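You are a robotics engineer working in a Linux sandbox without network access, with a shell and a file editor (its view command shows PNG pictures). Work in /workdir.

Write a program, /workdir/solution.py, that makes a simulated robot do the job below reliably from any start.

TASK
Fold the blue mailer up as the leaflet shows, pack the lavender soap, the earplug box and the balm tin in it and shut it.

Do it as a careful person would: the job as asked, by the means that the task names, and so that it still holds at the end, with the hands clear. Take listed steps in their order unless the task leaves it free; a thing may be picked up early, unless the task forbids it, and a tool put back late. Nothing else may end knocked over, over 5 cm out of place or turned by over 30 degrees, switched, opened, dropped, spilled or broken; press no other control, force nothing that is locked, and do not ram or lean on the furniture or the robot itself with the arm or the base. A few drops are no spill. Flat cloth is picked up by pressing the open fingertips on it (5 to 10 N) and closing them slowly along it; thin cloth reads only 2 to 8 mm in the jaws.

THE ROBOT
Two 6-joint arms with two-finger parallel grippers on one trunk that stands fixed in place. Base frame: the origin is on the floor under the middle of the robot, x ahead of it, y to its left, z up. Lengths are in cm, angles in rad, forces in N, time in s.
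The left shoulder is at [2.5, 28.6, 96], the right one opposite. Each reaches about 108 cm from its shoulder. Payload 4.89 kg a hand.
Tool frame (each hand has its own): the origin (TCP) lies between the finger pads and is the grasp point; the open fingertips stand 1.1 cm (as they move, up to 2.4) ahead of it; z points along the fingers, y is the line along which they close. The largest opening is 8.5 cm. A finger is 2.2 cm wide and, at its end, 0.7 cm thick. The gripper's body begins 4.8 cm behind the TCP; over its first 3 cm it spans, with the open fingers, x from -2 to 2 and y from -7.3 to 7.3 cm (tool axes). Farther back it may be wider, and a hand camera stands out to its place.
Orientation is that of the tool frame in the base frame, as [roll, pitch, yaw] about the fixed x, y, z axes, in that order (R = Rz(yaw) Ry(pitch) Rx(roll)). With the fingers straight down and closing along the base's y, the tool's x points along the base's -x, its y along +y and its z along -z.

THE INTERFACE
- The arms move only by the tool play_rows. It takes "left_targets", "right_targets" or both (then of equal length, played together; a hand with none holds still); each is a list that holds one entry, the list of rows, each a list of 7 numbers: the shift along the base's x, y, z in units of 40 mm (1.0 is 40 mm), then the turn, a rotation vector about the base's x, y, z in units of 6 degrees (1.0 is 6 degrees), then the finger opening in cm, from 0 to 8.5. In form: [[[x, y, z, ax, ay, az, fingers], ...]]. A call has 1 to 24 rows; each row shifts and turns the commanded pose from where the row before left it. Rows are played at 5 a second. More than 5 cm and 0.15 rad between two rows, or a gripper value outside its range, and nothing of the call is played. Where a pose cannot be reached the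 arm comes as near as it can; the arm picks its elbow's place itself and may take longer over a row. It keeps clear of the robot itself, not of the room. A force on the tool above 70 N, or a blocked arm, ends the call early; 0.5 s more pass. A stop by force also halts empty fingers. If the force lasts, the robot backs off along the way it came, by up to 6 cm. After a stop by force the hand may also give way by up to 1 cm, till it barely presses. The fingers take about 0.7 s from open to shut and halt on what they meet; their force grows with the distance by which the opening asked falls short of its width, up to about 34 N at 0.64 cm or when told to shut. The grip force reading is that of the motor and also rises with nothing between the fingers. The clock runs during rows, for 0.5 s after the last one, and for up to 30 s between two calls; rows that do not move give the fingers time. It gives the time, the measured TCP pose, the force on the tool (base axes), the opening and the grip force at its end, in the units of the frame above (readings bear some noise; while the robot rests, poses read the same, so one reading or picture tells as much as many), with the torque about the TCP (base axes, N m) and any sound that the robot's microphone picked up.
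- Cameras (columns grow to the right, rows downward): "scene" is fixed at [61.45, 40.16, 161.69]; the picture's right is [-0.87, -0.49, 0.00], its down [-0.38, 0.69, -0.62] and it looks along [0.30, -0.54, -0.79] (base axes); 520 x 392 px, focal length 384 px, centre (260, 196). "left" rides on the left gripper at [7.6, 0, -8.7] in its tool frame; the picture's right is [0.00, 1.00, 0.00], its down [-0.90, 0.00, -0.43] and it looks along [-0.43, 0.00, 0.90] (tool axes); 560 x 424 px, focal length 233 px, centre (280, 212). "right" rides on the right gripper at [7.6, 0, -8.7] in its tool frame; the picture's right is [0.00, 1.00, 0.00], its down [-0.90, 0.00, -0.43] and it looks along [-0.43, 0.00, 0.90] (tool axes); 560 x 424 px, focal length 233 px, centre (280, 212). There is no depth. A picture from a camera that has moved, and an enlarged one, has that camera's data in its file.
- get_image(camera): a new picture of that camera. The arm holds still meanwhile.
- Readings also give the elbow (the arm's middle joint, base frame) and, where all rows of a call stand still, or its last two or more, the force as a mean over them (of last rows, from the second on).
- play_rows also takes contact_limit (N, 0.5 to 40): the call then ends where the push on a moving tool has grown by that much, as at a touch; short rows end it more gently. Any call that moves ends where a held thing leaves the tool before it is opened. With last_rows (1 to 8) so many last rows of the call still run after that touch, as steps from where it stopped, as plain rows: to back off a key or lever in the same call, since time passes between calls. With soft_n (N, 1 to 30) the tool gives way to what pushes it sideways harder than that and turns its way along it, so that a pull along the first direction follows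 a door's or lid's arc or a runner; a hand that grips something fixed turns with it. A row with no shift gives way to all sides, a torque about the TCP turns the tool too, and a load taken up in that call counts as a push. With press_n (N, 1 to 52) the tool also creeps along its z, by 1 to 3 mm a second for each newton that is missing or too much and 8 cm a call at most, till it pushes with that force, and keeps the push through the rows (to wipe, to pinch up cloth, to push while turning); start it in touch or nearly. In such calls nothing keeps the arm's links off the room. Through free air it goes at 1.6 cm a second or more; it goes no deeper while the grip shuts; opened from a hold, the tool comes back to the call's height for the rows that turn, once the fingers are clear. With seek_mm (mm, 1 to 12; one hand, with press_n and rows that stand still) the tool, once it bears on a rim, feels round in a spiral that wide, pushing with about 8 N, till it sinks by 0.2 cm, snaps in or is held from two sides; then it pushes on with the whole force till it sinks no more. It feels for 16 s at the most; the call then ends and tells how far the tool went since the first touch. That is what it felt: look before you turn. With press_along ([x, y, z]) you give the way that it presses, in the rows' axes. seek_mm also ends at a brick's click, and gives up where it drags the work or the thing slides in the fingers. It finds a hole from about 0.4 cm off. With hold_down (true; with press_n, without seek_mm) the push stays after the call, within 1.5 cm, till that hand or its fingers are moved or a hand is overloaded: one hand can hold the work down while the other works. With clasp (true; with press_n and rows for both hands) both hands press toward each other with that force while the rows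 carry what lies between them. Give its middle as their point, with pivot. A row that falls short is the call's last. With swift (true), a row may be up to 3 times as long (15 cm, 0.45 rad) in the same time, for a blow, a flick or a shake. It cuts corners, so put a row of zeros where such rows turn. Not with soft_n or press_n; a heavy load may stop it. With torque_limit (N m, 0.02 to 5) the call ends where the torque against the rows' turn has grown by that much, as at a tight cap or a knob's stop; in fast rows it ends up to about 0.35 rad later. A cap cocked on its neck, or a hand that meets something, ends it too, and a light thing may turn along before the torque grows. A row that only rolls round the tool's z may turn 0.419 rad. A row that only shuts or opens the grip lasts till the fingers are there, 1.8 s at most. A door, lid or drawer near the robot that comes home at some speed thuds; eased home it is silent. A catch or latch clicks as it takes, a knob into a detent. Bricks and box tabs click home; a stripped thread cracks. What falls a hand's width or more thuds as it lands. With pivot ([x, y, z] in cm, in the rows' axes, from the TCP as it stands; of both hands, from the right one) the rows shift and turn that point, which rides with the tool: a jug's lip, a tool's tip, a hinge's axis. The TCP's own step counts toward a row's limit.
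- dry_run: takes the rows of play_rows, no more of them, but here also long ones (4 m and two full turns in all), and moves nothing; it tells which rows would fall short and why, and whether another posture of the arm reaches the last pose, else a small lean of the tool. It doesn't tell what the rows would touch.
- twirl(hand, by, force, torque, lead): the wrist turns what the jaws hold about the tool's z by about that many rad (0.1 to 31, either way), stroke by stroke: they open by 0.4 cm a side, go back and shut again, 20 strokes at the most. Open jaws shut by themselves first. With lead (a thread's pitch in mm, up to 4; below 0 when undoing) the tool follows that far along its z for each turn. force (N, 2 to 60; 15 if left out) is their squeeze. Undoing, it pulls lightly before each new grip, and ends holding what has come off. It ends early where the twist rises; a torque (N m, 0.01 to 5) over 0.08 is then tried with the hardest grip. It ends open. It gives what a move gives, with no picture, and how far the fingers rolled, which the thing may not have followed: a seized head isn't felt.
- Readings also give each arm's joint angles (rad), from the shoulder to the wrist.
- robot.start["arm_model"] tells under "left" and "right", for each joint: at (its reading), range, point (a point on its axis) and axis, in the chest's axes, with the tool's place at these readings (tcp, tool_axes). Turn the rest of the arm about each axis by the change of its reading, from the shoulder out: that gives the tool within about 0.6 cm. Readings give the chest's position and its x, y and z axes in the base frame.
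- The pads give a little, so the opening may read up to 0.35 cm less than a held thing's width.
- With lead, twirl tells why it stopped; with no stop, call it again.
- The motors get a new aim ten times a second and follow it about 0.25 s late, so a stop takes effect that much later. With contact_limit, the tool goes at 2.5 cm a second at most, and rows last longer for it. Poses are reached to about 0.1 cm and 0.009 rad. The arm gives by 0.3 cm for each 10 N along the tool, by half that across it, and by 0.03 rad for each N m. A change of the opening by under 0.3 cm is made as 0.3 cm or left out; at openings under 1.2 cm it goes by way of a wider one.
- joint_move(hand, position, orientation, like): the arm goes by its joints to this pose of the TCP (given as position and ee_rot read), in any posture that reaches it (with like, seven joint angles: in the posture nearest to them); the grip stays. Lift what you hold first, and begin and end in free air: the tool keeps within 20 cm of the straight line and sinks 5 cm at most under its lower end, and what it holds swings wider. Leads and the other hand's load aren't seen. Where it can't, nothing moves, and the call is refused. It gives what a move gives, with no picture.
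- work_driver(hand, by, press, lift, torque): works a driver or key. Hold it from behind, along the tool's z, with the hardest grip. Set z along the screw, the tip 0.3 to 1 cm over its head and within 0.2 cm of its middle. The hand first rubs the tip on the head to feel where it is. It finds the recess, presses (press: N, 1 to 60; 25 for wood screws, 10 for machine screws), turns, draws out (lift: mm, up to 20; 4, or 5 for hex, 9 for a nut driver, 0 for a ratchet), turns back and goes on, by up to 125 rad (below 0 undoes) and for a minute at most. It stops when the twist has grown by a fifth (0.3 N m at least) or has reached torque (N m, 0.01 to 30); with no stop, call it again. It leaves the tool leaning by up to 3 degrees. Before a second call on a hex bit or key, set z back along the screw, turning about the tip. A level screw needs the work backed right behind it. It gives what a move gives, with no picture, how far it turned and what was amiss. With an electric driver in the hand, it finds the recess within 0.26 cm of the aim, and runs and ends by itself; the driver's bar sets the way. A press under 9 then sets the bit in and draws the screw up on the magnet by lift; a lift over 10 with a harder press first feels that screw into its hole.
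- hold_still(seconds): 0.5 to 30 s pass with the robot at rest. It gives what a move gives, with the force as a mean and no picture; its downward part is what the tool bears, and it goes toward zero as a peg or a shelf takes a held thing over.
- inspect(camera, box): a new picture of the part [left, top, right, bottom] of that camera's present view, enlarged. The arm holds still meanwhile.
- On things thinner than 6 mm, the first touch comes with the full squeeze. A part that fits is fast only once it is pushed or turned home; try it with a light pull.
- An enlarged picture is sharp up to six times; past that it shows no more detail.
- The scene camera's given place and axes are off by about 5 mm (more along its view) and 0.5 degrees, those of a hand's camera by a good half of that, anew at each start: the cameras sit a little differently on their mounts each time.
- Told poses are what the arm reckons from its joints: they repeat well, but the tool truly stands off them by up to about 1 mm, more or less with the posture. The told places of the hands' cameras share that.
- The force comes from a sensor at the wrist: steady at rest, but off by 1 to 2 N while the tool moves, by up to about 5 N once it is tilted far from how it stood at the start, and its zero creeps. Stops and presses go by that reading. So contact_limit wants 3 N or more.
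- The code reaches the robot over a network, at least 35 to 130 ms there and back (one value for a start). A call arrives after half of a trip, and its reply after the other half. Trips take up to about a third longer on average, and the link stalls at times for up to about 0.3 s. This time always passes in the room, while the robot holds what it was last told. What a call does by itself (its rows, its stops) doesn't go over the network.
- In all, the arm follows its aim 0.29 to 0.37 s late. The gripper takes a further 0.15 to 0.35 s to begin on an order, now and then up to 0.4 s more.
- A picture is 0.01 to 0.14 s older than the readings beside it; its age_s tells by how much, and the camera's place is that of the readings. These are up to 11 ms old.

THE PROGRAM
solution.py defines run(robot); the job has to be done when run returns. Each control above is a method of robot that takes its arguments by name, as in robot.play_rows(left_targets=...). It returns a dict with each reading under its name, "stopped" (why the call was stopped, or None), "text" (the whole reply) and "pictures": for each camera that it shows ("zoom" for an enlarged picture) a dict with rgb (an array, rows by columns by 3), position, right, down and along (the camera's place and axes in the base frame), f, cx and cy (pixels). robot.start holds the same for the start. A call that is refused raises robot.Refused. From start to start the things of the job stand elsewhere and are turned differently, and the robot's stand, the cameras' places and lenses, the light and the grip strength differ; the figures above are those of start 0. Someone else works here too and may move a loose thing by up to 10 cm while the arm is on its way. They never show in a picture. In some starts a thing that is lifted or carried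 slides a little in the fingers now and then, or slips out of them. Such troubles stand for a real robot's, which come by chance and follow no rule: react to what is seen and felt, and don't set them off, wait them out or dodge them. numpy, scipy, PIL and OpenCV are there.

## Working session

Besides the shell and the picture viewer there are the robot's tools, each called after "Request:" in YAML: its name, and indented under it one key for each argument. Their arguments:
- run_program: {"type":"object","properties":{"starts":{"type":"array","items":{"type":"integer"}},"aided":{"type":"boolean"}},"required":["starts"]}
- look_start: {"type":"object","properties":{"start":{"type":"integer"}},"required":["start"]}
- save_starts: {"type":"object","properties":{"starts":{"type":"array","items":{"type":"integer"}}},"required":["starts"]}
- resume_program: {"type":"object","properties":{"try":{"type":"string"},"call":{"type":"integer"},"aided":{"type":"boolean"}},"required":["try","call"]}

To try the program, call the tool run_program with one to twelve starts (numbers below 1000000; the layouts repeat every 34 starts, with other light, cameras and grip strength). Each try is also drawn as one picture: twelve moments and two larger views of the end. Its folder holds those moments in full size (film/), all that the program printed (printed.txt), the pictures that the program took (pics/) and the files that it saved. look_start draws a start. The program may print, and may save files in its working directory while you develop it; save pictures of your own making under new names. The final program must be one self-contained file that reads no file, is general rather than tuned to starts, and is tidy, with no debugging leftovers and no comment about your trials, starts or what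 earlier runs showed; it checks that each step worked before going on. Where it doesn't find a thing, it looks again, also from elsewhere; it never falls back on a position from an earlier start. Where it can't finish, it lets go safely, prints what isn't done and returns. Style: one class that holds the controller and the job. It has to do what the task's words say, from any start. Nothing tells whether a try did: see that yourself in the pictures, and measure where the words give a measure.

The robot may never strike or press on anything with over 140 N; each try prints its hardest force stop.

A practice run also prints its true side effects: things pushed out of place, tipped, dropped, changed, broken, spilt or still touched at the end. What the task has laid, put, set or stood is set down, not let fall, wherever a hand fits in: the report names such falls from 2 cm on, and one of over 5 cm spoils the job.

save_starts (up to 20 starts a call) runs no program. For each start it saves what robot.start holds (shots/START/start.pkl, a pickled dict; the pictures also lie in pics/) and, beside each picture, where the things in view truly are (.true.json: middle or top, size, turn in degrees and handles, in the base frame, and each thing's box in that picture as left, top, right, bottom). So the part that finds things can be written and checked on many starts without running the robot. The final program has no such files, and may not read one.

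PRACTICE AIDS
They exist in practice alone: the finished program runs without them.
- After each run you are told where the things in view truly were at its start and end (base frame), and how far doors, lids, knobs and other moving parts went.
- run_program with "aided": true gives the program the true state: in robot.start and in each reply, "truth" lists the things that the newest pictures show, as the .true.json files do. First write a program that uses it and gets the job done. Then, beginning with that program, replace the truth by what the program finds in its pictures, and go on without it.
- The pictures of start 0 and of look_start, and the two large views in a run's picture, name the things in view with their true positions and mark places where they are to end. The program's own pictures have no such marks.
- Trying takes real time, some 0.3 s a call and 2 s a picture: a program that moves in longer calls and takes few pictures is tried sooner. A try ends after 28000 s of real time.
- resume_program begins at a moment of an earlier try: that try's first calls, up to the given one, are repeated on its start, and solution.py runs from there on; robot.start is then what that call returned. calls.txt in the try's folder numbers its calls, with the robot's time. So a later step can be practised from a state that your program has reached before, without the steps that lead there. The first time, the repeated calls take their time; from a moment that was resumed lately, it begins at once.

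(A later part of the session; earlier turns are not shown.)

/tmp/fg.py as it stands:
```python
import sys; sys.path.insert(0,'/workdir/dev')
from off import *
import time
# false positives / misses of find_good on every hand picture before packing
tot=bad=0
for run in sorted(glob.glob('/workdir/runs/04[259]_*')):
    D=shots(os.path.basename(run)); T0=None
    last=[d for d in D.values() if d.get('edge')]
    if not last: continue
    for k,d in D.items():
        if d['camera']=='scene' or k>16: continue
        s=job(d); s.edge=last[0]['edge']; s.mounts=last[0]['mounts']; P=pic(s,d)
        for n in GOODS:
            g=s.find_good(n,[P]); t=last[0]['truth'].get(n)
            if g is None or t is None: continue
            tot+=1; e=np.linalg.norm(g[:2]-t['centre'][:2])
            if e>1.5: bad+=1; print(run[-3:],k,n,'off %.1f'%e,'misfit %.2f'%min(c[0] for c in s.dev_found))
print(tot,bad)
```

```bash
cd /workdir; sed -n 1,400p dev/src/d_job.py
```

```text
    # ----- Bringing the blank to the table's edge -----

    def survey(self):
        """Finds the blank, the table's edge and the goods, and learns how the hands' cameras sit."""
        self.place = vec(78, -10, 0)
        self.search([self.picture(camera) for camera in ("scene", *SIDE)], 44, 180)
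        square = (*self.place[:2], 0)
        slanting = {hand: self.tips((-3, k * 14, 25), (-8, k * 20), -k * 90, place=square) for hand, k in SIDE.items()}
        pictures = self.pictures_from(slanting) + self.pictures_from(self.over_table(33))
        pictures += self.pictures_from({hand: self.lookout(hand) for hand in SIDE})
        self.search(pictures, 12, 24)
        if self.fit(pictures, calibrate=True) < 0.7:
            raise RuntimeError("the blank isn't seen")
        pictures = [self.mounted(picture, self.mounts) for picture in pictures]
        self.find_edge(pictures[-2:])
        for name in GOODS:
            self.goods[name] = self.find_good(name, pictures)
            if self.goods[name] is None:
                self.hunt(name)
                self.look()

    def free_way(self, inset, outline, room, margin, rightmost):
        """Gives a way to a place that far in from the table's edge, as well between the arms as the goods allow.

        It runs straight or goes sideways first. The outline keeps off the goods' mats all along it, and
        the room for the hands ends a margin off the goods."""
        def laid(points, place):
            return place[:2] + np.array(points) @ turned(place[2] * UP)[:2, :2].T

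        def cost(way):
            place = way[-1]
            swept = np.vstack([laid(outline, stop) for stop in (*way, place + 0.1 * (place - self.place))])
            total = abs(place[1] + 4) + 0.5 * abs(place[1] - self.place[1]) + max(0, -24 - place[1])
            for name, good in self.goods.items():
                if GOODS[name]["round"]:
                    mat = np.linalg.norm(swept - good[:2], axis=1).min() - 0.67 * MAT
                else:
                    mat = box_gap(swept, good, (MAT, MAT))
                crowding = max(0, margin - box_gap(laid(room, place), good, GOODS[name]["size"]))
                total += 8 * max(0, 1 - mat) + 30 * crowding / margin ** 0.7
            return total

        ways = (self.place + (vec(self.edge + inset, y, 0) - self.place) * span(0, 1, 10)[:, None] ** lag
                for lag in ((1, 1, 1), (2, 0.5, 2)) for y in np.arange(rightmost, 4.1))
        return min(ways, key=cost)

    def slide_to_edge(self):
        """Drags the blank under two fingertips till its front overhangs the table's edge."""
        def fingers(height, place):
            unturn = turned(-place[2] * UP)
            return {hand: self.tips((2, 12 * k, height), face=UP, rotation=unturn @ orient((-10, 20 * k)), place=place)
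                    for hand, k in SIDE.items()}

        if abs(self.place[0] - self.edge - FOLDING_INSET) + abs(self.place[2]) / 4 < 0.8:
            return
        room = [*itertools.product((5, 8, 11), range(-24, 25, 2)), *itertools.product((24, 28), range(-15, 0, 2))]
        way = self.free_way(FOLDING_INSET, RIMS[:, 1:3], room, margin=1, rightmost=-34)
        goal = way[-1]
        for _ in range(6):
            if np.all(np.abs(goal - self.place) < (0.3, 1.5, 1.2)):
                return
            stops = self.place + 1.17 * (way - self.place)  # the fingertips creep over the card
            self.move_to(fingers(8, self.place))
            self.confirm(SIDE)
            self.move_to(fingers(1.2, self.place))
            depths = self.bear_down(fingers(-0.3, self.place), 10)
            drag = {hand: [lowered(fingers(-0.3, stop)[hand], depths[hand]) for stop in stops] for hand in SIDE}
            self.move(drag, 2.5)
            self.move_to(fingers(6, stops[-1]))
            self.place = goal
            self.look()
            way = span(self.place, goal, 10)
        raise RuntimeError("the blank doesn't follow the fingers")

    # ----- Folding the tray -----

    def raise_back_wall(self):
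        """The left hand tips the blank over the edge, so that the right one gets under the lid and lifts it."""
        def holder(height):
            return self.tips((0.3, 0, height), (-54, 0), opening=OPEN, face=UP)

        def tipper(height):
            swing = np.clip(-1.6 * (self.place[1] + 16), 0, 28)  # keeps the wrist off the other arm
            rotation = turned(-swing * UP) @ orient((-54, 0))
            return self.tips((-9.7 - 3 * sind(swing), 0, height), opening=OPEN, face=UP, rotation=rotation)

        def slider(v, height):
            return self.tips((26, v, height), (0, -52), -90, face=UP)

        def lifter(angle, aside=0):
            def between(*values):
                return np.interp(angle, [60, 100, 118, 128], values)

            face, radius, v = vec(sind(angle), 0, -cosd(angle)), between(20, 20, 11, 6.3), between(4.8, 4.2, 2, 1)
            point = vec(5.15 + radius * cosd(angle), -v - aside, 0.15 + radius * sind(angle)) + 0.15 * face
            lean = between(0, 8, 20, 20), -between(52, 45, 15, 10)
            return self.tips(point, lean, -90, face=face, rim=(vec(0, -1, 0), 6.8 - v))

        start = self.angles["back wall"] - 12
        if start < 5:
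            self.slide_to_edge()
            self.move({"left": [tipper(8)], "right": [slider(-11, 8)]})
            self.confirm(SIDE)
            self.move({"left": [tipper(1.2)], "right": [slider(-10, 0.4)]})
            self.move({"left": [tipper(-1.1)]}, 0.6)
            self.move({"right": [slider(-5.6, 0.4)]}, 1.5)
            self.move({"left": [tipper(1.5), holder(1.5)]}, 2)
            start = 12
        else:
            self.move({"left": [tipper(10), holder(1.5)], "right": [lifter(start, 12), lifter(start)]})
        self.bear_down({"left": holder(-0.9)}, 18)
        self.move({"right": [lifter(angle) for angle in np.r_[span(start, 100, 12), span(100, 141, 14)]]}, 2.5)
        self.note("back wall over")
        self.wait(5)
        self.move({"right": [lifter(angle) for angle in (128, 118, 109, 100, 90, 80, 70, 60)] + [lifter(58, 12)]}, 4)
        self.move({"left": [holder(4), tipper(10)]})
        self.angles["back wall"] = 77
        self.look(loose=["back wall", "lid"])
        self.expect("back wall", 62)

    def base_holder(self, height, u=0.0, lean=8):
        """Gives the pose in which the right hand holds the base and its side down with open fingers."""
        return self.tips((u, -8, height), (-lean, 0), opening=OPEN, face=UP)

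    def raise_front_wall(self):
        """The left hand hooks under the overhanging front wall while the right one holds the base down."""
        def hook(angle):
            radius = np.interp(angle, [0, 55, 135], [7.1, 5.8, 6.3])
            out, face = vec(-cosd(angle), 0, sind(angle)), vec(-sind(angle), 0, -cosd(angle))
            lean = np.interp(angle, [0, 90, 135], [-38, -45, -25]), 20
            return self.tips(vec(-5.15, 3, 0.15) + radius * out + 0.15 * face, lean, face=face, rim=(out, 7.7 - radius))

        self.slide_to_edge()
        self.move({"right": [self.base_holder(14, -1, 0), self.base_holder(8, -1, 0)],
                   "left": [self.tips((-14, 10, 14), (-25, 20))]})
        self.confirm(SIDE)
        self.move({"right": [self.base_holder(1.5, 1.7, 0)]})
        self.move({"left": [self.tips((-14.8, 3, height), (-36, 20)) for height in (3, -3.2)]})
        self.bear_down({"right": self.base_holder(-0.9, 1.7, 0)}, 20)
        self.move({"left": [hook(angle) for angle in np.r_[-12, span(-12, 132, 18), span(132, 141, 4)]]}, 1.5)
        self.note("front wall over")
        self.wait(5)
        self.move({"left": [hook(angle) for angle in span(141, 60, 6)] + [self.tips((-14, 10, 14), (-25, 20))]}, 3)
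        self.move({"right": [self.base_holder(1.5, 1.7, 0), self.base_holder(14, -1, 0)]})
        self.angles["front wall"] = 78
        self.look(loose=["front wall"])
        self.expect("front wall", 62)

    def fold_ears(self, hand):
        """Sweeps the front and the back ear on the hand's side right round, so that they stay across."""
        k = SIDE[hand]

        def beside(u, v, height):
            return self.tips((u, k * v, height), (0, k * 54))

        def pusher(angle):
            out, inward = vec(0, k, 0), vec(-end * sind(wall), 0, 0)
            face = sind(angle) * out - cosd(angle) * inward
            crease = vec(end * (5.15 + 1.3 * cosd(wall)), k * 8.05, 1.4)
            point = crease + 3.4 * (cosd(angle) * out + sind(angle) * inward) + 0.15 * face
            swing = np.interp(angle, [80, 150], [0, 12])
            return self.tips(point, 54 * vec(-end * sind(swing), k * cosd(swing)), k * end * swing, face=face)

        for name, end in ENDS.items():
            wall, ear = self.angles[name], f"{hand} {name.split()[0]} ear"
            if self.angles[ear] > 80:
                continue
            self.move({hand: [beside(end * 9.5, 17, 9), beside(end * 9.5, 12.5, 2), pusher(-20)]})
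            self.move({hand: [pusher(angle) for angle in span(-20, 172, 16)]}, 1)
            self.note("ear over")
            self.wait(4)
            self.move({hand: [pusher(angle) for angle in span(172, 90, 5)] + [beside(0, 12, 2), beside(0, 18, 8)]}, 2)
            self.angles[ear] = 100

    def nudge_walls_in(self, hand):
        """Leaves the front and the back wall as steep as their creases will hold them."""
        k = SIDE[hand]

        def front(angle):
            point = (-5.3 - 6.3 * cosd(angle), k * 3, 6.3 * sind(angle))
            return self.tips(point, (-35, k * 25), face=(-sind(angle), 0, -cosd(angle)))

        def back(angle):
            point = (5.3 + 21.5 * cosd(angle), k * 4.5, 21.5 * sind(angle))
            return self.tips(point, (-8, k * 48), face=(sind(angle), 0, -cosd(angle)))

        def beside(u, v, height, lean=(-8, 48)):
            return self.tips((u, k * v, height), (lean[0], k * lean[1]))

        self.move({hand: [beside(-11, 16, 12, (-20, 30)), front(50)]})
        self.move({hand: [front(angle) for angle in (62, 70, 78)]}, 1)
        self.move({hand: [front(60), beside(-8, 16, 14, (-20, 30)), beside(2, 18, 22), beside(17, 14, 21), back(58)]})
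        self.move({hand: [back(angle) for angle in (70, 85, 96)]}, 2)
        self.move({hand: [back(72), beside(13, 16, 22), beside(-2, 20, 20, (-10, 30))]})

    def ear_holder(self, height, opening=0.0, v=8.05):
        """Gives the pose in which the left hand has the tips of both left ears between its fingers."""
        return self.tips((self.ear_gap, v, height), (-8, 0), opening=opening)

    def pinch_ears(self):
        """Pinches the left ears and draws them down, which pulls the front and back walls upright."""
        self.move({"left": [self.ear_holder(13, 4, 7.8)]}, 3)
        self.push("left", [self.ear_holder(1.4, 4, 7.8)], 0.5)
        self.note("round ears")
        self.move({"left": [self.ear_holder(1.4, opening) for opening in (2.5, 1.5)]})
        if not 0.15 < self.grip("left", 0) < 0.8:
            raise RuntimeError("the left ears aren't across")
        self.move({"left": [self.ear_holder(-0.5)]}, 0.3)
        self.note("drawn down")
        self.angles.update({"front wall": 88, "back wall": 88, "left front ear": 91, "left back ear": 91})

    def check_upright(self):
        """Makes sure that the pinch has both ears; the next one aims more toward an ear that it has missed."""
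        self.look(["right"], list(ENDS))
        for wall, least in (("front wall", 84.5), ("back wall", 81.5)):
            if self.angles[wall] < least:
                self.ear_gap += 0.2 * ENDS[wall]
                raise RuntimeError(f"the {wall} isn't drawn upright")
        self.angles.update(dict.fromkeys(ENDS, 88))

    def hold_ears(self):
        if self.width("left") < 0.15:
            self.pinch_ears()
            self.check_upright()

    def fold_left_ears(self):
        self.slide_to_edge()
        self.move({"right": [self.base_holder(14), self.base_holder(9)]})
        self.confirm(["right"])
        self.move({"right": [self.base_holder(1.5)]})
        self.bear_down({"right": self.base_holder(-0.9)}, 20)
        self.fold_ears("left")
        self.nudge_walls_in("left")
        self.pinch_ears()
        self.move({"right": [self.base_holder(3), self.base_holder(14)]})
        self.check_upright()

    def fold_right_ears(self):
        self.hold_ears()
        self.fold_ears("right")
        self.look(["right"], ["right front ear", "right back ear"])
        self.expect("right front ear", 70)
        self.expect("right back ear", 70)
        self.angles.update({"right front ear": 99, "right back ear": 99})

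    def overhangs(self, hand):
        """Tells whether there is room for a finger between the table's edge and the front corner of a side."""
        return -2.8 < self.tips((-4.5, SIDE[hand] * 14.5, 0))[0][0] - self.edge < -0.5

    def is_flat(self, hand):
        return self.angles[f"{hand} outer wall"] < 25

    def raise_side(self, hand):
        """Hooks under the overhanging corner of a side and creases it, so that it stays half way up."""
        k = SIDE[hand]

        def hook(angle):
            face = vec(0, k * sind(angle), -cosd(angle))
            point = vec(-4.5, k * (8.3 + 6.3 * cosd(angle)), 0.15 + 6.3 * sind(angle)) + 0.15 * face
            lean = np.interp(angle, [30, 90], [-40, -30]), k * np.interp(angle, [0, 90], [20, 35])
            return self.tips(point, lean, face=face, rim=(vec(-1, 0, 0), 0.8))

        if not self.overhangs(hand):
            raise RuntimeError(f"the {hand} side doesn't overhang the table's edge")
        way_in = [self.tips((-8, k * 18, 14), (-25, k * 20)), self.tips((-7.5, k * 16, 6), (-30, k * 20))]
        self.move({hand: [*way_in, self.tips((-7.3, k * 14.5, -3), (-38, k * 20))]})
        self.move({hand: [hook(angle) for angle in np.r_[-6, span(-6, 15, 4), span(15, 90, 10)]]}, 1.5)
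        self.note("side up")
        self.move({hand: [hook(angle) for angle in span(90, 32, 6)] + way_in[::-1]}, 3)
        self.angles[f"{hand} outer wall"] = 50
        self.look([hand], [f"{hand} outer wall"])
        self.expect(f"{hand} outer wall", 32)

    def stand_side_up(self, hand):
        """Pushes a creased side upright from outside and opens the jaws over it."""
        k = SIDE[hand]

        def pusher(angle):
            out, face = vec(0, k * cosd(angle), sind(angle)), vec(0, k * sind(angle), -cosd(angle))
            lean = -5, k * np.interp(angle, [30, 88], [58, 22])
            return self.tips(vec(-1, k * 8.3, 0.15) + 12.6 * out + 0.15 * face, lean, face=face, rim=(out, 3.65))

        way_in = [self.tips((-1, k * 26, 15), (-5, k * 55)), self.tips((-1, k * 25, 6), (-5, k * 58))]
        self.move({hand: [*way_in, pusher(30)]}, 3)
        self.move({hand: [pusher(angle) for angle in span(30, 86, 12)]}, 1.5)
        self.move({hand: [self.inner_pad(hand, (-1, k * 9.9, 12.6), (-5, k * lean), opening)
                          for opening, lean in ((0, 20), (3.5, 8), (7, 0))]}, 2)
        self.note("stood up")

    def roll_in(self, hand):
        """Rolls an upright side's inner wall down over the ears and works its tab into the slot."""
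        k, clicks = SIDE[hand], self.clicks_before.setdefault(hand, self.clicks)

        def roller(angle):
            v = 8 - 4.7 * sind(angle) + np.interp(angle, [0, 90, 110, 120, 180], [1.6, 0.4, 0, 0, -0.45])
            point = -1, k * v, 8 + 4.7 * cosd(angle) + 0.3 * sind(angle)
            return self.inner_pad(hand, point, (-5, 0), np.interp(angle, [90, 120, 150], [7, 5.3, 3.3]))

        def astride(height, opening):
            return self.tips((-1, k * (8.47 - max(opening, 0.9) / 2), height), (-5, 0), opening=opening)

        def set_side(*angles):
            self.angles.update({f"{hand} {name}": angle for name, angle in zip(SIDE_PANELS, angles)})

        self.push(hand, [roller(angle) for angle in span(0, 150, 18)], limit=20)
        self.note("rolled")
        set_side(90, 80, 100, 90, 90)
        closing = [(3, 3.3), (2, 3), (1.6, 2.5), (1.6, 2), (1.6, 1.5)]
        self.push(hand, [astride(*stop) for stop in closing for _ in range(3)], limit=30)
        for pinch in range(8):
            self.move({hand: [astride(1.6, 1.5)] * 4 + [astride(1.6, 0.3)] * 6})
            self.tab(hand, "pinched")
            if self.width(hand) < 1.06 or pinch % 3 == 2:  # pressed down before it is over its slot, the tab jams
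                self.move({hand: [astride(1.6, 1.4)] * 4 + [astride(0.45, 1.4)]}, 0.4)
                self.tab(hand, "seated")
                self.move({hand: [astride(0.45, 0.3)] * 6})
                self.tab(hand, "squeezed")
                if self.clicks > clicks:
                    set_side(90, 90, 90, 90, 90)
                    return
                self.grip(hand, 1.5)
        raise RuntimeError(f"the {hand} tab doesn't click")

    def lock_right_side(self):
        """Closes the right side while the left hand holds the front and back walls upright by their ears."""
        if self.is_flat("right") and self.width("left") < 0.15:
            self.slide_to_edge()
        self.hold_ears()
        if self.is_flat("right"):
            self.raise_side("right")
        self.stand_side_up("right")
        self.move({"left": [self.ear_holder(0.7)]}, 0.3)  # lets the walls back from under the wall's top
        self.note("eased")
        self.roll_in("right")

    def on_sides(self, hands, height, opening, place=None):
        """Gives the poses in which these hands have their jaws astride their side walls."""
        return {hand: self.tips((-1, 8 * SIDE[hand], height), (-8, 0), opening=opening, place=place)
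                for hand in hands}

    def take_sides(self, hands):
        """Grips the side walls from above; a hand may be on its wall already."""
        for hand in hands:
            if self.width(hand) > 0.5:
                self.grip(hand, 3)
            else:
                self.move_to(self.on_sides([hand], 13, 3))
                self.confirm([hand])
            self.push(hand, [self.on_sides([hand], 4, 3)[hand]], 0.5)
            if not 0.6 < self.grip(hand, 0) < 1.4:
                raise RuntimeError(f"the {hand} wall isn't between the fingers")

    def lock_left_side(self):
        """Closes the left side while the right hand holds the tray by its right wall."""
        self.withdraw("left")
        if self.width("right") < 0.5:
            self.take_sides(["right"])
        self.look(["left"])
        if self.is_flat("left"):
            if not self.overhangs("left"):
                self.take_sides(["right"])
                self.place = vec(self.edge + FOLDING_INSET, self.place[1], 0)
                self.move_to(self.on_sides(["right"], 4, 0), 1)
                self.look(["left"])
            self.raise_side("left")
        self.stand_side_up("left")
        self.roll_in("left")

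    def carry_tray(self):
        """Carries the tray by both its side walls to where it stands well on the table and clear of the goods."""
        self.take_sides(SIDE)
        self.move_to(self.on_sides(SIDE, 4.5, 0), 1)
        outline = list(itertools.product(range(-5, 6, 2), range(-8, 9, 2)))
        room = [(u, 0) for u in range(-4, 25, 2)]
        way = self.free_way(PACKING_INSET, outline, room, margin=21, rightmost=-29)
        self.move({hand: [self.on_sides(SIDE, 4.5, 0, stop)[hand] for stop in way] for hand in SIDE}, 1.5)
        self.place = way[-1]
        self.move_to(self.on_sides(SIDE, 3.9, 0), 0.5)
        self.move({hand: 5 * [pose] for hand, pose in self.on_sides(SIDE, 3.9, 3).items()})
        self.move_to(self.on_sides(SIDE, 1.5, 3), 1)
        self.bear_down(self.on_sides(SIDE, 0.2, 3), 16)  # the palms press the walls' tops level
        self.move_to(self.on_sides(SIDE, 13, 3))
        self.look()

    def set_tray_right(self):
        x, y, turn = self.place
        if abs(x - self.edge - PACKING_INSET) > 2.5 or not -31 < y < 6 or abs(turn) > 10:
            self.carry_tray()

    # ----- Packing -----

    def grasp_for(self, name):
        """Gives the hand that can fetch one of the goods, its yaw and lean and the width in its fingers, or None."""
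        _, y, yaw = self.goods[name]
        length, width, _ = GOODS[name]["size"]
        ways = [(wrap(yaw + turn), length if turn % 180 else width) for turn in (0, 180, 90, 270)]
        if GOODS[name]["round"]:
            ways = [(turn, width) for turn in range(-90, 91, 15)]
        hands = sorted(SIDE, key=lambda hand: SIDE[hand] * (self.place[1] - y))
        ways.sort(key=lambda way: (way[1], abs(way[0])))
```

```bash
cd /workdir; sed -n 400,720p dev/src/d_job.py
```

```text
        ways.sort(key=lambda way: (way[1], abs(way[0])))
        for hand, (yaw, across), lean in itertools.product(hands, ways, (10, 15, 22)):
            grasp = {"hand": hand, "yaw": yaw, "lean": lean, "width": across}
            way_there = [self.over_good(name, grasp, height, min(OPEN, across + 2.4)) for height in (0, 4, 20)]
            way_back = [self.over_good(name, grasp, 4, across), *self.way_to_tray(name, grasp)]
            if self.passes_mailer(hand, [*way_there, self.lookout(hand)]) and self.passes_mailer(hand, way_back):
                return grasp
        return None

    def over_good(self, name, grasp, height, opening):
        """Gives a grasp's pose with the fingertips at that height; higher up it draws back toward the arm."""
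        x, y, _ = self.goods[name]
        back = 0.25 * max(0, height - 4) * unit((6 - x, 42 * SIDE[grasp["hand"]] - y, 0))
        rotation = turned(grasp["yaw"] * UP) @ orient((-grasp["lean"], 0))
        return self.tips(back + height * UP, opening=opening, rotation=rotation, place=(x, y, 0))

    def laden(self, grasp, height, u=0.3, aside=0, spare=-0.4):
        """Gives a pose of the hand that holds one of the goods square to the tray; spare widens its opening."""
        point = u, SIDE[grasp["hand"]] * aside, height
        position, rotation, _ = self.tips(point, (-min(grasp["lean"], 15), 0), opening=grasp["width"])
        return position, rotation, min(OPEN, grasp["width"] + spare)

    def way_to_tray(self, name, grasp):
        """Gives a path from one of the goods round the lid's wing to the tray's side, low over the table."""
        u, v, _ = vec(*(self.goods[name] - self.place)[:2], 0) @ turned(self.place[2] * UP)
        round_wing = [self.laden(grasp, 4.5, u, 27), self.laden(grasp, 4.5, -1, 25)] if u > 0 or abs(v) > 27 else []
        return [*round_wing, self.laden(grasp, 4.5, -1, 19)]

    def approach(self, name):
        """Brings a hand close over one of the goods, following it if it has been moved; gives the grasp."""
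        for _ in range(4):
            if name not in self.goods:
                self.hunt(name)
                self.look()
            grasp = self.grasp_for(name)
            if grasp is None:
                self.carry_tray()
                continue
            hand = grasp["hand"]
            self.move({hand: [self.over_good(name, grasp, 20, OPEN)]})
            for height in (15, 6):
                pose = self.over_good(name, grasp, height, min(OPEN, grasp["width"] + 2.4))
                seen = self.find_good(name, self.pictures_from({hand: pose}))
                self.note(f"{name} seen {seen}")
                change = None if seen is None else wrap(seen - self.goods[name], 180) * (1, 1, not GOODS[name]["round"])
                if seen is None or np.any(np.abs(change) > (1, 1, 10)):
                    break
                self.goods[name], grasp["yaw"] = seen, grasp["yaw"] + change[2]
            else:
                return grasp
            self.move({hand: [self.over_good(name, grasp, 20, OPEN)]})
            self.look([hand])
            if seen is None:
                del self.goods[name]
            else:
                self.goods[name] = seen
        raise RuntimeError(f"the {name} can't be got at")

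    def pick(self, name):
        """Feels for what one of the goods lies on, grips it just over that and lifts it; gives the grasp."""
        grasp = self.approach(name)
        hand, width = grasp["hand"], grasp["width"]
        wide = min(OPEN, width + 2.4)
        self.move({hand: [self.over_good(name, grasp, 3.4, wide)]}, 2)
        self.move({hand: [self.over_good(name, grasp, -0.4, wide)]}, 0.35, touch=4)
        position, rotation, _ = self.pose(hand)
        ground = (position + rotation[:, 2] * finger_reach(wide))[2] - self.table
        self.note(f"ground {ground:.2f}")
        if ground > 1.7:
            raise RuntimeError(f"a finger met something beside the {name}")
        self.move({hand: [(*self.over_good(name, grasp, ground + 0.4, width)[:2], wide)]}, 1)
        if abs(self.grip(hand, width - 0.4) - width) > 0.45 or not self.holds_good(hand):
            raise RuntimeError(f"the {name} isn't between the fingers")
        self.note("gripped")
        self.move({hand: [(*self.over_good(name, grasp, 4, width)[:2], width - 0.4)]}, 2)
        return grasp

    def in_tray(self, name, hand):
        """Looks down into the tray and tells whether one of the goods lies there."""
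        pictures = self.pictures_from({hand: self.tips((-2, SIDE[hand], 19), (-6, 8 * SIDE[hand]), opening=OPEN)})
        self.move({hand: [self.lookout(hand)]})
        for top in (self.stack + GOODS[name]["size"][2], 2.1):
            seen = self.find_good(name, pictures, top)
            self.note(f"in tray {seen}")
            if seen is not None and box_gap(seen[None, :2], self.place, (8, 13)) < 0:
                return True
        return False

    def pack(self, name):
        """Lays one of the goods in the middle of the tray, on those before it: the hand fits in nowhere else."""
        self.set_tray_right()
        if name in self.goods or not self.in_tray(name, "left"):
            self.lay_in(name, self.pick(name))
        self.stack += GOODS[name]["size"][2]

    def lay_in(self, name, grasp):
        """Carries one of the goods, as low as may be, to the tray and sets it down in it by feel."""
        hand, laden = grasp["hand"], partial(self.laden, grasp)

        def carry(path):
            if self.holds_good(hand):
                self.move({hand: path}, 3)
            if not self.holds_good(hand):
                raise RuntimeError(f"the {name} has slipped out")

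        way = self.way_to_tray(name, grasp)
        del self.goods[name]
        carry(way)
        self.look([OTHER[hand]])
        carry([laden(11, -1.5, 15), laden(11, -1), laden(10)])
        self.move({hand: [laden(self.stack + 1.8)]}, 0.5, touch=4)
        if not self.reading["stopped"]:
            self.move({hand: [laden(self.stack - 0.6)]}, 0.25, touch=3)
        self.note("down")
        if self.pose(hand)[0][2] > laden(7.8 - GOODS[name]["size"][2])[0][2]:
            carry([laden(12), laden(12, -1, 19)])
            raise RuntimeError(f"the {name} doesn't go into the tray")
        self.grip(hand, grasp["width"] + 0.7)
        self.move({hand: [laden(9.5, spare=0.7), laden(14, -1, spare=0.7)]}, 3)
        if not self.in_tray(name, hand):
            raise RuntimeError(f"the {name} isn't in the tray")
        self.look()

    # ----- Shutting -----

    def wall_holder(self, hand, back, opening):
        return self.tips(vec(-1.8, SIDE[hand] * 8, 6) + back * vec(-sind(35), 0, cosd(35)), (-35, 0), opening=opening)

    def take_wall(self, hand):
        """Holds the tray by the top of a side wall, from the front, clear of the wings; frees the other hand."""
        if self.width(hand) > 0.5:
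            return
        self.move({hand: [self.tips((-8, SIDE[hand] * 16, 16), (-30, 0), opening=3), self.wall_holder(hand, 6, 3)]})
        self.confirm([hand])
        self.move({hand: [self.wall_holder(hand, 0, 3)]}, 2)
        if not 0.6 < self.grip(hand, 0) < 1.4:
            raise RuntimeError(f"the {hand} wall isn't between the fingers")
        self.move({hand: [lowered(self.aim[hand], 0.25)]})
        self.leave_wall(OTHER[hand])

    def leave_wall(self, hand):
        if self.width(hand) > 0.5:
            self.grip(hand, 3)
            self.move({hand: [self.wall_holder(hand, 6, 3),
                              self.tips((-8, SIDE[hand] * 20, 16), (-20, SIDE[hand] * 20))]}, 3)

    def crease_flap(self):
        """The left hand turns the flap forward in its fingers and then pushes it farther down."""
        hinge = vec(5.15, 0, 17.85)

        def pinch(angle, opening, back=0):
            along, left = vec(-sind(angle), 0, cosd(angle)), vec(0, 1, 0)
            z, x = -(cosd(60) * along + sind(60) * left), sind(60) * along - cosd(60) * left
            point = hinge + 4 * along + 4 * left - back * z
            return self.tips(point, opening=opening, rotation=np.column_stack([x, np.cross(z, x), z]))

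        def pusher(angle):
            face, radius = vec(cosd(angle), 0, sind(angle)), np.interp(angle, [50, 135], [6, 5.3])
            point = hinge + radius * vec(-sind(angle), 0, cosd(angle)) + vec(0, 1.5, 0) + 0.15 * face
            return self.tips(point, (np.interp(angle, [60, 135], [0, -20]), 25), face=face)

        self.set_tray_right()
        self.take_wall("right")
        self.move({"left": [pinch(0, 4, 14), pinch(0, 4, 6), pinch(0, 4)]}, 3)
        if self.grip("left", 0) < 0.15:
            raise RuntimeError("the flap isn't between the fingers")
        self.move({"left": [pinch(angle, 0) for angle in span(0, 82, 12)]})
        self.note("flap turned")
        self.wait(2)
        self.move({"left": [pinch(angle, 0) for angle in span(82, 52, 4)]})
        self.grip("left", 3)
        over_flap = [self.tips((-1, 12, 27), (0, 35), 20), self.tips((1, 1.5, 26), (0, 25))]
        self.move({"left": [pinch(52, 3, 7), *over_flap]}, 3)
        self.move({"left": [pusher(40)]}, 3)
        self.move({"left": [pusher(angle) for angle in span(40, 132, 14)]}, 1)
        self.note("flap over")
        self.wait(3)
        self.move({"left": [pusher(angle) for angle in span(132, 60, 5)] + [self.tips((-2, 16, 24), (0, 45))]}, 3)
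        self.angles["flap"] = 72
        self.look(["left"], ["flap", "lid"])
        self.expect("flap", 55)

    def crease_wing(self, hand):
        k = SIDE[hand]

        def beside(u, v):
            return self.tips((u, k * v, 13), (0, k * 63))

        def pusher(angle):
            face = vec(cosd(angle), k * sind(angle), 0)
            point = vec(5.15, k * 7.3, 12.4) + 4.8 * vec(-sind(angle), k * cosd(angle), 0) + 0.15 * face
            swing = np.interp(angle, [80, 150], [0, 10])
            return self.tips(point, 63 * vec(-sind(swing), k * cosd(swing)), k * swing, face=face)

        self.take_wall(OTHER[hand])
        self.move({hand: [beside(0, 19), beside(8.5, 17), pusher(-15)]})
        self.move({hand: [pusher(angle) for angle in span(-15, 168, 18)]}, 1.5)
        self.note("wing over")
        self.wait(3)
        self.move({hand: [pusher(angle) for angle in span(168, 80, 6)] + [beside(-1, 16)]}, 2)
        self.angles[f"{hand} wing"] = 90
        self.move({hand: [self.tips((-2, k * 18, 26), (0, k * 30))]})
        self.look([hand], [f"{hand} wing"], self.pictures_from({hand: self.tips((0, k * 6, 25), (0, k * 15))}))
        self.expect(f"{hand} wing", 72)

    def steadier(self, height, v=8.7):
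        """Gives the pose in which the left hand's open fingertips stand on the left wall, outside the wing."""
        return self.tips((-0.3, v, height), (0, 18), -90, opening=6.3)

    def steady_tray(self):
        """Squares the tray with a nudge of the left fingertips, so as to hit its narrow wall, and holds it down."""
        self.move({"left": [self.steadier(14, 15)], "right": [self.tips((-2, -18, 26), (0, -20))]})
        self.confirm(["left"])
        self.move({"left": [self.steadier(5, 10.5)]}, 3)
        self.place = self.place - 0.4 * vec(-sind(self.place[2]), cosd(self.place[2]), 0)
        self.push("left", [self.steadier(5, 9.5)], 0.2)
        self.note("squared")
        self.move({"left": [self.steadier(5, 10.2), self.steadier(9.2, 10.2), self.steadier(9.2)]}, 1.5)
        self.bear_down({"left": self.steadier(6.9)}, 20)

    def on_lid(self, lid, radius=7.5, off=0, lean=8, flap=0):
        """Gives the pose of a right fingertip on the lid at that angle or, given its angle too, on the flap."""
        def along(angle):
            return vec(-sind(angle), 0, cosd(angle))

        outside = along(lid + flap - 90)
        point = vec(5.15, 1.5, 7.9) + 9.95 * bool(flap) * along(lid) + radius * along(lid + flap)
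        return self.tips(point + (0.15 + off) * outside, (lean, -12), face=outside)

    def is_tucked(self):
        return self.angles["lid"] > 52 and self.angles["lid"] + self.angles["flap"] > 152

    def tuck_flap(self):
        """The right hand creases the lid and steers the flap in behind the front wall."""
        def on_flap(lid, flap, radius=4.5, off=0):
            return self.on_lid(lid, radius, off, -15, flap)

        on_lid, hold = self.on_lid, self.press("left")
        self.move({"right": [on_lid(0, 16, 1.5), on_lid(0, 7.5, 1.5)]})
        self.push("right", [on_lid(lid) for lid in span(0, 79, 14)])
        self.note("lid over")
        self.wait(3)
        self.move({"right": [on_lid(lid) for lid in span(79, 45, 5)]
                   + [on_lid(45, 9, 4), on_flap(50, 68, off=5), on_flap(50, 68, off=2)]}, 2)
        self.note("creased")
        self.angles["lid"] = 45
        if self.press("left") < hold / 2:
            raise RuntimeError("the tray has slipped from under the left hand")
        steering = [(50, 68), (47, 80), (44, 92), (41, 105), (41, 118), (47, 118), (53, 118), (58, 118)]
        self.push("right", [on_flap(*angles) for angles in steering])
        self.note("steered")
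        self.move({"right": [on_flap(58, 108), on_flap(56, 95), on_flap(56, 95, -2, 2), on_lid(56, 8, 3)]}, 1.5)
        self.angles.update({"lid": 59, "flap": 108})
        self.scan([self.picture("right")], "flap")
        self.note(f"tucked {self.angles['flap']}")
        if not self.is_tucked():
            raise RuntimeError("the flap isn't behind the front wall")

    def shut(self):
        """Tucks the flap in and presses the lid home, while the left hand steadies the tray."""
        self.leave_wall("left")
        self.look()
        self.steady_tray()
        if not self.is_tucked():
            self.tuck_flap()
        self.move({"right": [self.on_lid(56, 8, 3), self.on_lid(56, 8, 1)]}, 3)
        self.push("right", [self.on_lid(lid, 8, lean=4) for lid in span(56, 89, 8)])
        self.push("right", [self.on_lid(90, 8, off, 2) for off in (0, -0.15, -0.33)], limit=25)
        self.note("pressed")
        self.wait(5)
        self.move({"right": [self.on_lid(90, 8, 6, 2)]}, 1)
        self.move({"left": [self.steadier(9.2), self.steadier(14, 15)], "right": [self.tips((-5, -20, 20), (0, -20))]})
        self.angles.update({"lid": 90, "flap": 90, "left wing": 90, "right wing": 90})
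        self.wait(5)
        self.look(loose=["lid"], more=self.pictures_from({"right": self.tips((-2, -24, 8), (0, -63), -90)}))
        self.expect("lid", 84)

    # ----- The job -----

    def attempt(self, task, step, loose):
        """Runs a step and tells whether it worked; if not, clears the hands, looks how things stand and tries anew."""
        for _ in range(TRIES):
            try:
                step()
                return True
            except (RuntimeError, self.robot.Refused) as error:
                print(f"Couldn't {task}: {error}.")
                self.note(f"TROUBLE {error}")
            for recovery in (*(partial(self.withdraw, hand) for hand in sorted(SIDE, key=self.press)),
                             partial(self.look, loose=loose)):
                try:
                    recovery()
                except (RuntimeError, self.robot.Refused) as error:
                    print(f"While clearing the hands: {error}.")
        return False

    def steps(self):
        """Gives the steps in their order, each with the panels that it may leave at any angle."""
        left, right = ([f"{hand} {name}" for name in SIDE_PANELS] for hand in SIDE)
        walls = list(ENDS)
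        return [
            ("find the blank and the goods", self.survey, []),
            ("raise the back wall", self.raise_back_wall, ["back wall", "lid"]),
            ("raise the front wall", self.raise_front_wall, ["front wall"]),
            ("fold the left ears", self.fold_left_ears, walls + left[3:]),
            ("fold the right ears", self.fold_right_ears, walls + right[3:]),
            ("lock the right side", self.lock_right_side, walls + right[:3]),
            ("lock the left side", self.lock_left_side, left[:3]),
            *((f"pack the {name}", partial(self.pack, name), []) for name in GOODS),
            ("crease the flap", self.crease_flap, ["flap"]),
            *((f"crease the {hand} wing", partial(self.crease_wing, hand), [f"{hand} wing"]) for hand in SIDE),
            ("shut the lid", self.shut, ["lid", "flap"]),
        ]

    def run(self):
        steps = self.steps()
        for index, step in enumerate(steps):
            if not self.attempt(*step):
                print(f"Not done: {', '.join(task for task, _, _ in steps[index:])}.")
                return
        print("The mailer is folded, packed and shut.")
```

```bash
cd /workdir; cat dev/fg.py; echo ------; cat dev/g3.py; echo ------; cat dev/off.py; echo -----; cat dev/drop.py; echo ----; cat dev/d.sh dev/mk2.sh dev/wrap.py
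```

```text
"""candidate finder, offline"""
import itertools, cv2, numpy as np
from collections import namedtuple
from solution import vec, turned, UP, project, sample, on_level, wrap
GOODS = {
    "lavender soap": {"size": (7.0, 4.8, 1.8), "label": (6.1, 4.0), "round": False, "colour": (0.03, 0.6, 0.22)},
    "earplug box": {"size": (5.6, 3.6, 1.7), "label": (4.9, 2.95), "round": False, "colour": (0.3, -0.24, 0.24)},
    "balm tin": {"size": (4.3, 4.3, 1.7), "label": (3.45, 3.45), "round": True, "colour": (-0.55, -0.12, 0.4)},
}
WHITE = (-0.18, 0.28, 0.2)
FACE_UP, FACE_DOWN, ON_SIDE, ON_END = (0, 0, 0), (180, 0, 0), (90, 0, 0), (0, 90, 0)
RESTS = FACE_UP, FACE_DOWN, ON_SIDE, ON_END
Sighting = namedtuple("Sighting", "place ground size share rest score")

def good_surface(good):
    half, rows = vec(*good["size"]) / 2, []
    cells = [(np.arange(count) + 0.5) / count * 2 - 1 for count in np.round(half / 0.21)]
    for axis, sign in itertools.product(range(3), (-1, 1)):
        for cell in itertools.product(*cells[:axis], [sign], *cells[axis + 1:]):
            point, normal = cell * half, sign * np.eye(3)[axis]
            label = cell[2] == 1 and np.all(2 * np.abs(point[:2]) < good["label"])
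            if not good["round"]:
                rows.append((*point, *normal, not label, label))
                continue
            point[:2] *= np.abs(point[:2]).max() / np.hypot(*point[:2])
            normal = normal if axis == 2 else point * (1, 1, 0) / half
            if cell[2] == -1:
                rows.append((*point, *normal, 0, 1))
                if max(np.abs(cell[:2])) > 0.85: rows.append((*point * (1.45, 1.45, 1), *normal, 0, -1.5))
            elif point[2] > 0:
                rows.append((*point, *normal, not label, label))
    return np.array(rows, np.float32)
SURF={n:good_surface(g) for n,g in GOODS.items()}

def likeness(self, picture, colour):
    red, green, blue = cv2.split(np.log(cv2.GaussianBlur(picture["rgb"], (0, 0), 0.7) + 6))
    chroma = np.dstack([red - green, blue - green])
    table = project(picture, np.dstack(np.broadcast_arrays(self.edge + np.arange(45)[:, None], np.arange(-60, 40), self.table)))
    chroma -= np.median(sample(chroma, table)[sample(picture["card"], table) < -0.9], axis=0)
    return np.dstack([np.maximum(1 - np.linalg.norm(chroma - np.float32(c[:2]), axis=2) / c[2], -1) * picture["free"] for c in (colour, WHITE)])

def match_good(pictures, likes, surface, places, z):
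    axes = turned(places[:, 2:] * UP)
    scores = wholes = 0
    for picture, like in zip(pictures, likes):
        eyes = np.einsum("hi,hij->hj", picture["position"] - np.c_[places[:, :2], np.full(len(places), z)], axes)
        local = (surface[:, :3] - np.float32(eyes)[:, None]) @ np.float32(axes.transpose(0, 2, 1) @ picture["axes"])
        depth = np.maximum(local[..., 2], 1)
        pixels = picture["f"] * local[..., :2] / depth[..., None] + picture["centre"]
        weights = np.maximum(eyes @ surface[:, 3:6].T - np.sum(surface[:, :3] * surface[:, 3:6], axis=1), 0) / np.linalg.norm(eyes,axis=1,keepdims=True) ** 3
        seen = sample(like, pixels)
        score = np.sum(weights * (seen[..., 0] * surface[:, 6] + seen[..., 1] * surface[:, 7]), axis=1)
        scores = scores + np.maximum(score, 0)
        wholes = wholes + (score > 0) * (weights @ np.abs(surface[:, 6:]).sum(axis=1))
    return scores, scores / np.maximum(wholes, 1e-9)

def find_good(self, name, pictures, grounds=(0, 0.9), rests=RESTS):
    good = GOODS[name]
    likes = [likeness(self, picture, good["colour"]) for picture in pictures]
    blobs = []
    for picture, like in zip(pictures, likes):
        for mask in cv2.split(np.uint8(like > 0.1)):
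            _, _, stats, middles = cv2.connectedComponentsWithStats(mask)
            middles = middles[(15 < stats[:, 4]) & (stats[:, 4] < 12000)]
            if len(middles): blobs.append((picture, middles))
    found = []
    for rest, ground in itertools.product(rests, grounds):
        if rest==ON_END and good['round']: continue
        size = np.abs(turned(rest) @ good["size"]); z = self.table + ground + size[2] / 2
        surface = SURF[name].copy(); surface[:, :6] = (surface[:, :6].reshape(-1, 3) @ turned(rest).T).reshape(-1, 6)
        surface = surface[surface[:, 5] > -0.9]
        spots = np.vstack([on_level(picture, middles, z + 0.85) for picture, middles in blobs]+[np.zeros((0,2))])
        spots = spots[(self.edge < spots[:, 0]) & (spots[:, 0] < self.edge + 45) & (np.abs(spots[:,1]+10)<70)]
        if not len(spots): continue
        spots = spots[np.unique(np.round(spots), axis=0, return_index=True)[1]]
        places = np.array([(*spot, yaw) for spot in spots for yaw in range(0, 180 if size[2] < 2 else 360, 20)])
        for step in (0.8, 0.5, 0.3, 0.15, 0.07, 0):
            scores, shares = match_good(pictures, likes, surface, places, z)
            best = np.argsort(-scores)[:4 if step > 0.4 else 1]
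            if not step: break
            places = (places[best, None] + step * np.array(list(itertools.product((0, -1, 1), (0, -1, 1), (0, -14, 14))))).reshape(-1, 3)
        found.append(Sighting(places[best[0]], ground, size, shares[best[0]], rest, scores[best[0]]))
    return sorted(found,key=lambda f:-f.score)
------
import sys,time; sys.path.insert(0,'/workdir/dev')
from off import *
import fg
RN={fg.FACE_UP:'up',fg.FACE_DOWN:'dn',fg.ON_SIDE:'side',fg.ON_END:'end'}
def show(F,t,n):
    if not F: return 'none'
    f=F[0]; e=f.place[:2]-t['centre'][:2]
    return '%s g%.1f sh%.2f e%.1f,%.1f,%.0f'%(RN[f.rest],f.ground,f.share,*e,0 if n=='balm tin' else wrap(f.place[2]-t['yaw'],180))
if __name__=='__main__':
  runs=[r for r in sorted(os.listdir('/workdir/runs')) if r[:3] in sys.argv[1:]]
  for run in runs:
    D=shots(run); ks=[k for k in D if 4<k<14 and D[k]['camera']!='scene'][:6]; last=D[[k for k in D if k>13][0]]
    s=job(last); P=[s.mounted(pic(job(D[k]),D[k]),last['mounts']) for k in ks]; t0=time.time()
    print(run,' | '.join(show(fg.find_good(s,n,P),last['truth'][n],n) for n in GOODS),'%.1fs'%(time.time()-t0),flush=True)
------
"""offline use of the vision on saved shots"""
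import sys,os,glob,pickle; sys.path.insert(0,'/workdir'); sys.path.insert(0,'/workdir/dev')
os.makedirs('/tmp/fk',exist_ok=True); os.chdir('/tmp/fk')
import numpy as np, cv2, solution as S
from solution import *
class Stub:
    def __init__(r,d): r.start=dict(d['reading']); r.d=d
    def get_image(r,camera): return dict(r.d['reading'],pictures={camera:r.d['shot']},text='')
class Off(S.Dev):
    call=S.MailerJob.call
def shots(run): return {int(f[-7:-4]):pickle.load(open(f,'rb')) for f in sorted(glob.glob(f'/workdir/runs/{run}/shot*.pkl'))}
def job(d):
    s=Off(Stub(d)); s.truth=d['truth']; s.place=d['place'].copy(); s.angles=dict(d['angles']); s.mounts=d['mounts']
    for k in ('edge','goods'):
        if k in d: setattr(s,k,d[k])
    return s
def pic(s,d):
    s.robot=Stub(d); return s.picture(d['camera'])
def draw(s,p,reach=3,scale=1):
    fr=panel_frames(s.place,s.table,s.angles.values()); p=s.mounted(p,s.mounts)
    im=np.uint8(p['rgb'][:,:,::-1]*(0.6+0.4*p['free'][...,None])).copy()
    im=cv2.resize(im,None,fx=scale,fy=scale,interpolation=cv2.INTER_CUBIC)
    px=(project(p,panel_points(fr,CORNERS,p['position']))+.5)*scale-.5
    for i in range(len(PANELS)): cv2.polylines(im,[np.int32(np.clip(px[CORNERS[:,0]==i],-9e3,9e3)*8)],True,(0,255,255),1,cv2.LINE_AA,3)
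    r,q,n,due=s.match_rims(p,fr,reach)
    for a in (q+.5)*scale-.5: cv2.circle(im,tuple(np.int32(a*8)),12,(0,0,255),-1,cv2.LINE_AA,3)
    cv2.putText(im,f'{len(r)}/{due}',(5,20),0,0.7,(0,0,255),2)
    return im
def sheet(ims,cols,out='/workdir/view/a.png'):
    ims=list(ims)
    while len(ims)%cols: ims.append(0*ims[0])
    cv2.imwrite(out,np.vstack([np.hstack(ims[i:i+cols]) for i in range(0,len(ims),cols)]))
-----
class Drop(Dev):
    at={}
    def tell(s,tag):
        for n in GOODS:
            t=s.truth[n]; u,v,_=vec(*(vec(*t['centre'])-s.true_place())[:2],0)@turned(s.true_place()[2]*UP)
            log(tag,n,'u %.1f v %.1f z %.1f..%.1f'%(u,v,*(vec(*t['foot_top_z'])-74)),'yaw',t['yaw'],'tilt',t['tilt'],t['size'])
    def one(s,name,v0):
        grasp=s.pick(name); hand,laden=grasp['hand'],partial(s.laden,grasp)
        s.move({hand:s.way_to_tray(name,grasp)},3); del s.goods[name]
        path=[laden(11,-1.5,v0+5.6),laden(11,-1.3,v0+2.8),laden(11,-1.2,v0)]+[laden(11,-1,v0-2.8*i,1.0) for i in(1,2,3)]
        s.move({hand:[laden(11,-1.5,19)]+path},3)
        s.move({hand:[laden(16,-1,v0-8.4,1.0)]})
        s.pictures_from({hand: s.tips((-2, SIDE[hand], 19), (-6, 8 * SIDE[hand]), opening=OPEN)})
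        s.look()
        for aside,x in((33,78),(24,66),(24,78)): s.pictures_from(s.over_table(aside,x))
        s.look()
    def drops(s,vs):
        for n,v in zip(GOODS,vs):
            try: s.one(n,v)
            except RuntimeError as e: log('ERR',e); [s.withdraw(h) for h in SIDE]
        s.tell('at')
    steep=None
    def grasp_for(s,name):
        g=super().grasp_for(name)
        if s.steep and g:
            g['lean']=25
            if s.steep=='side' and name!='balm tin': g['yaw']=wrap(g['yaw']+90,180); g['width']=GOODS[name]['size'][0]
        return g
    def views(s,hand):
        s.look()
        s.pictures_from({hand: s.tips((-2, SIDE[hand], 19), (-6, 8 * SIDE[hand]), opening=OPEN)}); s.move({hand:[s.lookout(hand)]})
        for aside,x in((33,78),(24,66),(24,78)): s.pictures_from(s.over_table(aside,x))
        s.look()
    def stand(s,name,how,u,v,yaw):
        s.steep=how; g=s.pick(name); s.steep=None; hand=g['hand']; k=SIDE[hand]; s.move({hand:[s.over_good(name,g,14,g['width']-.4)]},3); del s.goods[name]
        L,W,H=GOODS[name]['size']; h=(W if how=='side' else L)/2
        R=turned((k*90+yaw)*UP)@orient((55,0)); P=lambda z,o,b=0:(lambda p:(p[0]-b*p[1][:,2],p[1],o))(s.tips((u,k*v,z),rotation=R,opening=g['width']))
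        s.move({hand:[P(14,g['width']-.4),P(h+1.5,g['width']-.4)]},3)
        s.move({hand:[P(h-1,g['width']-.4)]},0.3,touch=3); s.move({hand:[(s.aim[hand][0]+0.15*UP,*s.aim[hand][1:])]}); o=min(OPEN,g['width']+1.5); s.grip(hand,o)
        z=s.aim[hand][0][2]-P(0,o)[0][2]; s.move({hand:[P(z,o,6),P(18,o,6),s.lookout(hand)]},3); return hand
    def stands(s,plan):
        for n,p in zip(GOODS,plan):
            try: s.views(s.stand(n,*p))
            except RuntimeError as e: log('ERR',e); [s.withdraw(h) for h in SIDE]
        s.tell('at')
----
#!/bin/bash
# d.sh RUN SHOT "python statement"
cd /workdir; (cat dev/drop.py; python3 dev/state.py $1 $2 | sed 's/s=Dev/s=Drop/'; echo "    $3") | dev/mk2.sh
#!/bin/bash
cd /workdir; cat dev/src/[a-d]_*.py dev/wrap.py - > solution.py


# ================= dev only =================
import pickle as _pickle, time as _time
np.set_printoptions(precision=2, suppress=True, linewidth=200)
_log=open('log.txt','w')
def log(*a): print(*a,file=_log,flush=True)
TN={'lid wing':'wing','tuck flap':'flap','lid flap':'flap'}
def short(n): return ''.join(w[0] for w in n.split()).upper()+('g' if 'wing' in n else '')
class Dev(MailerJob):
    def __init__(s,robot):
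        super().__init__(robot); s.truth={}; s.n=0; s.shots=[]; s.take(robot.start); s.loud=False
    def take(s,r):
        for t in r.get('truth') or []:
            n=t['name'].replace('blue mailer ','')
            for a,b in TN.items(): n=n.replace(a,b)
            s.truth[n]=t
    def call(s,control,**k):
        r=super().call(control,**k); s.n+=1; s.take(r)
        ex=' | '.join(l for l in r['text'].split('\n') if l.startswith('heard'))
        if r.get('stopped') or ex: log(f'   #{s.n}',str(r.get('stopped')).replace('the force on the tool changed by as much as was asked','touch')[:160],ex)
        if control=='get_image':
            p=dict(r['pictures'][k['camera']])
            _pickle.dump(dict(camera=k['camera'],shot=p,reading={a:b for a,b in s.reading.items() if a not in('pictures','text','truth','arm_model')},edge=s.edge,stack=s.stack,goods=dict(s.goods),truth=dict(s.truth),place=s.place,angles=dict(s.angles),mounts=s.mounts),open(f'shot{s.n:03d}.pkl','wb'))
        return r
    def true_place(s):
        m=s.truth['blue mailer']; return vec(*m['centre'][:2],wrap(m['yaw']+90))
    def true_angles(s): return {n:s.truth[n]['now'] if n in s.truth and 'now' in s.truth[n] else 0. for n in PANELS}
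    def note(s,tag=''):
        f=lambda h:'%.0f %.0f %.0f w%.2f'%(*s.reading[h+'_ft_force'],s.width(h))
        T=''
        if 'blue mailer' in s.truth:
            A={n:a for n,a in s.true_angles().items() if abs(a)>2.5 and not(s.angles['left inner wall']==90 and abs(a-90)<4.5 and n not in('lid','flap') and 'wing' not in n)}
            T=' '.join(f'{short(n)}={a:.0f}' for n,a in A.items())+' | d %.1f %.1f %.0f'%tuple(s.true_place()-s.place)
        log(f'#{s.n} t={s.reading["t"]:.0f}',tag,'|',T,'| L',f('left'),'R',f('right'))
    def tab(s,hand,tag=''):
        if 'blue mailer' not in s.truth: return s.note(tag)
        A=s.true_angles(); a,b,c=(A[f'{hand} {n}'] for n in('outer wall','wall top','inner wall'))
        v=8.3+7.8*cosd(a)+0.6*cosd(a+b)+7.85*cosd(a+b+c); z=0.15+7.8*sind(a)+0.6*sind(a+b)+7.85*sind(a+b+c)
        f=lambda h:'%.0f %.0f %.0f w%.2f g%.0f'%(*s.reading[h+'_ft_force'],s.width(h),s.reading[h+'_grip_force'])
        log(f'#{s.n} {tag} OW {a:.1f} WT {b:.1f} IW {c:.1f} tab v{v:.2f} z{z:.2f} FW {A["front wall"]:.1f} BW {A["back wall"]:.1f} |',f(hand),'| other',f(OTHER[hand]),'| d %.2f %.2f %.1f'%tuple(s.true_place()-s.place))
    first,last=0,99
    def steps(s): return super().steps()[s.first:s.last+1]
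    def go(s,first=0,last=99):
        s.first,s.last=first,last; s.run(); s.note('END'); s.picture('scene')
    def attempt(s,task,step,loose):
        log(f'== {getattr(step,"func",step).__name__} {getattr(step,"args","")} #{s.n}'); return super().attempt(task,step,loose)
    def look(s,*a,**k):
        super().look(*a,**k); s.note('look '+' '.join(f'{short(n)}={v:.0f}' for n,v in s.angles.items() if abs(v)>2.5 and v!=90))
    def fit(s,*a,**k):
        r=super().fit(*a,**k); log('   share %.2f'%r); return r
    fine=False
    def push(s,hand,path,*a,**k):
        if not s.fine: return super().push(hand,path,*a,**k)
        for i in range(0,len(path),2):
            try: super().push(hand,path[i:i+2],*a,**k)
            finally: s.note('  push')
```

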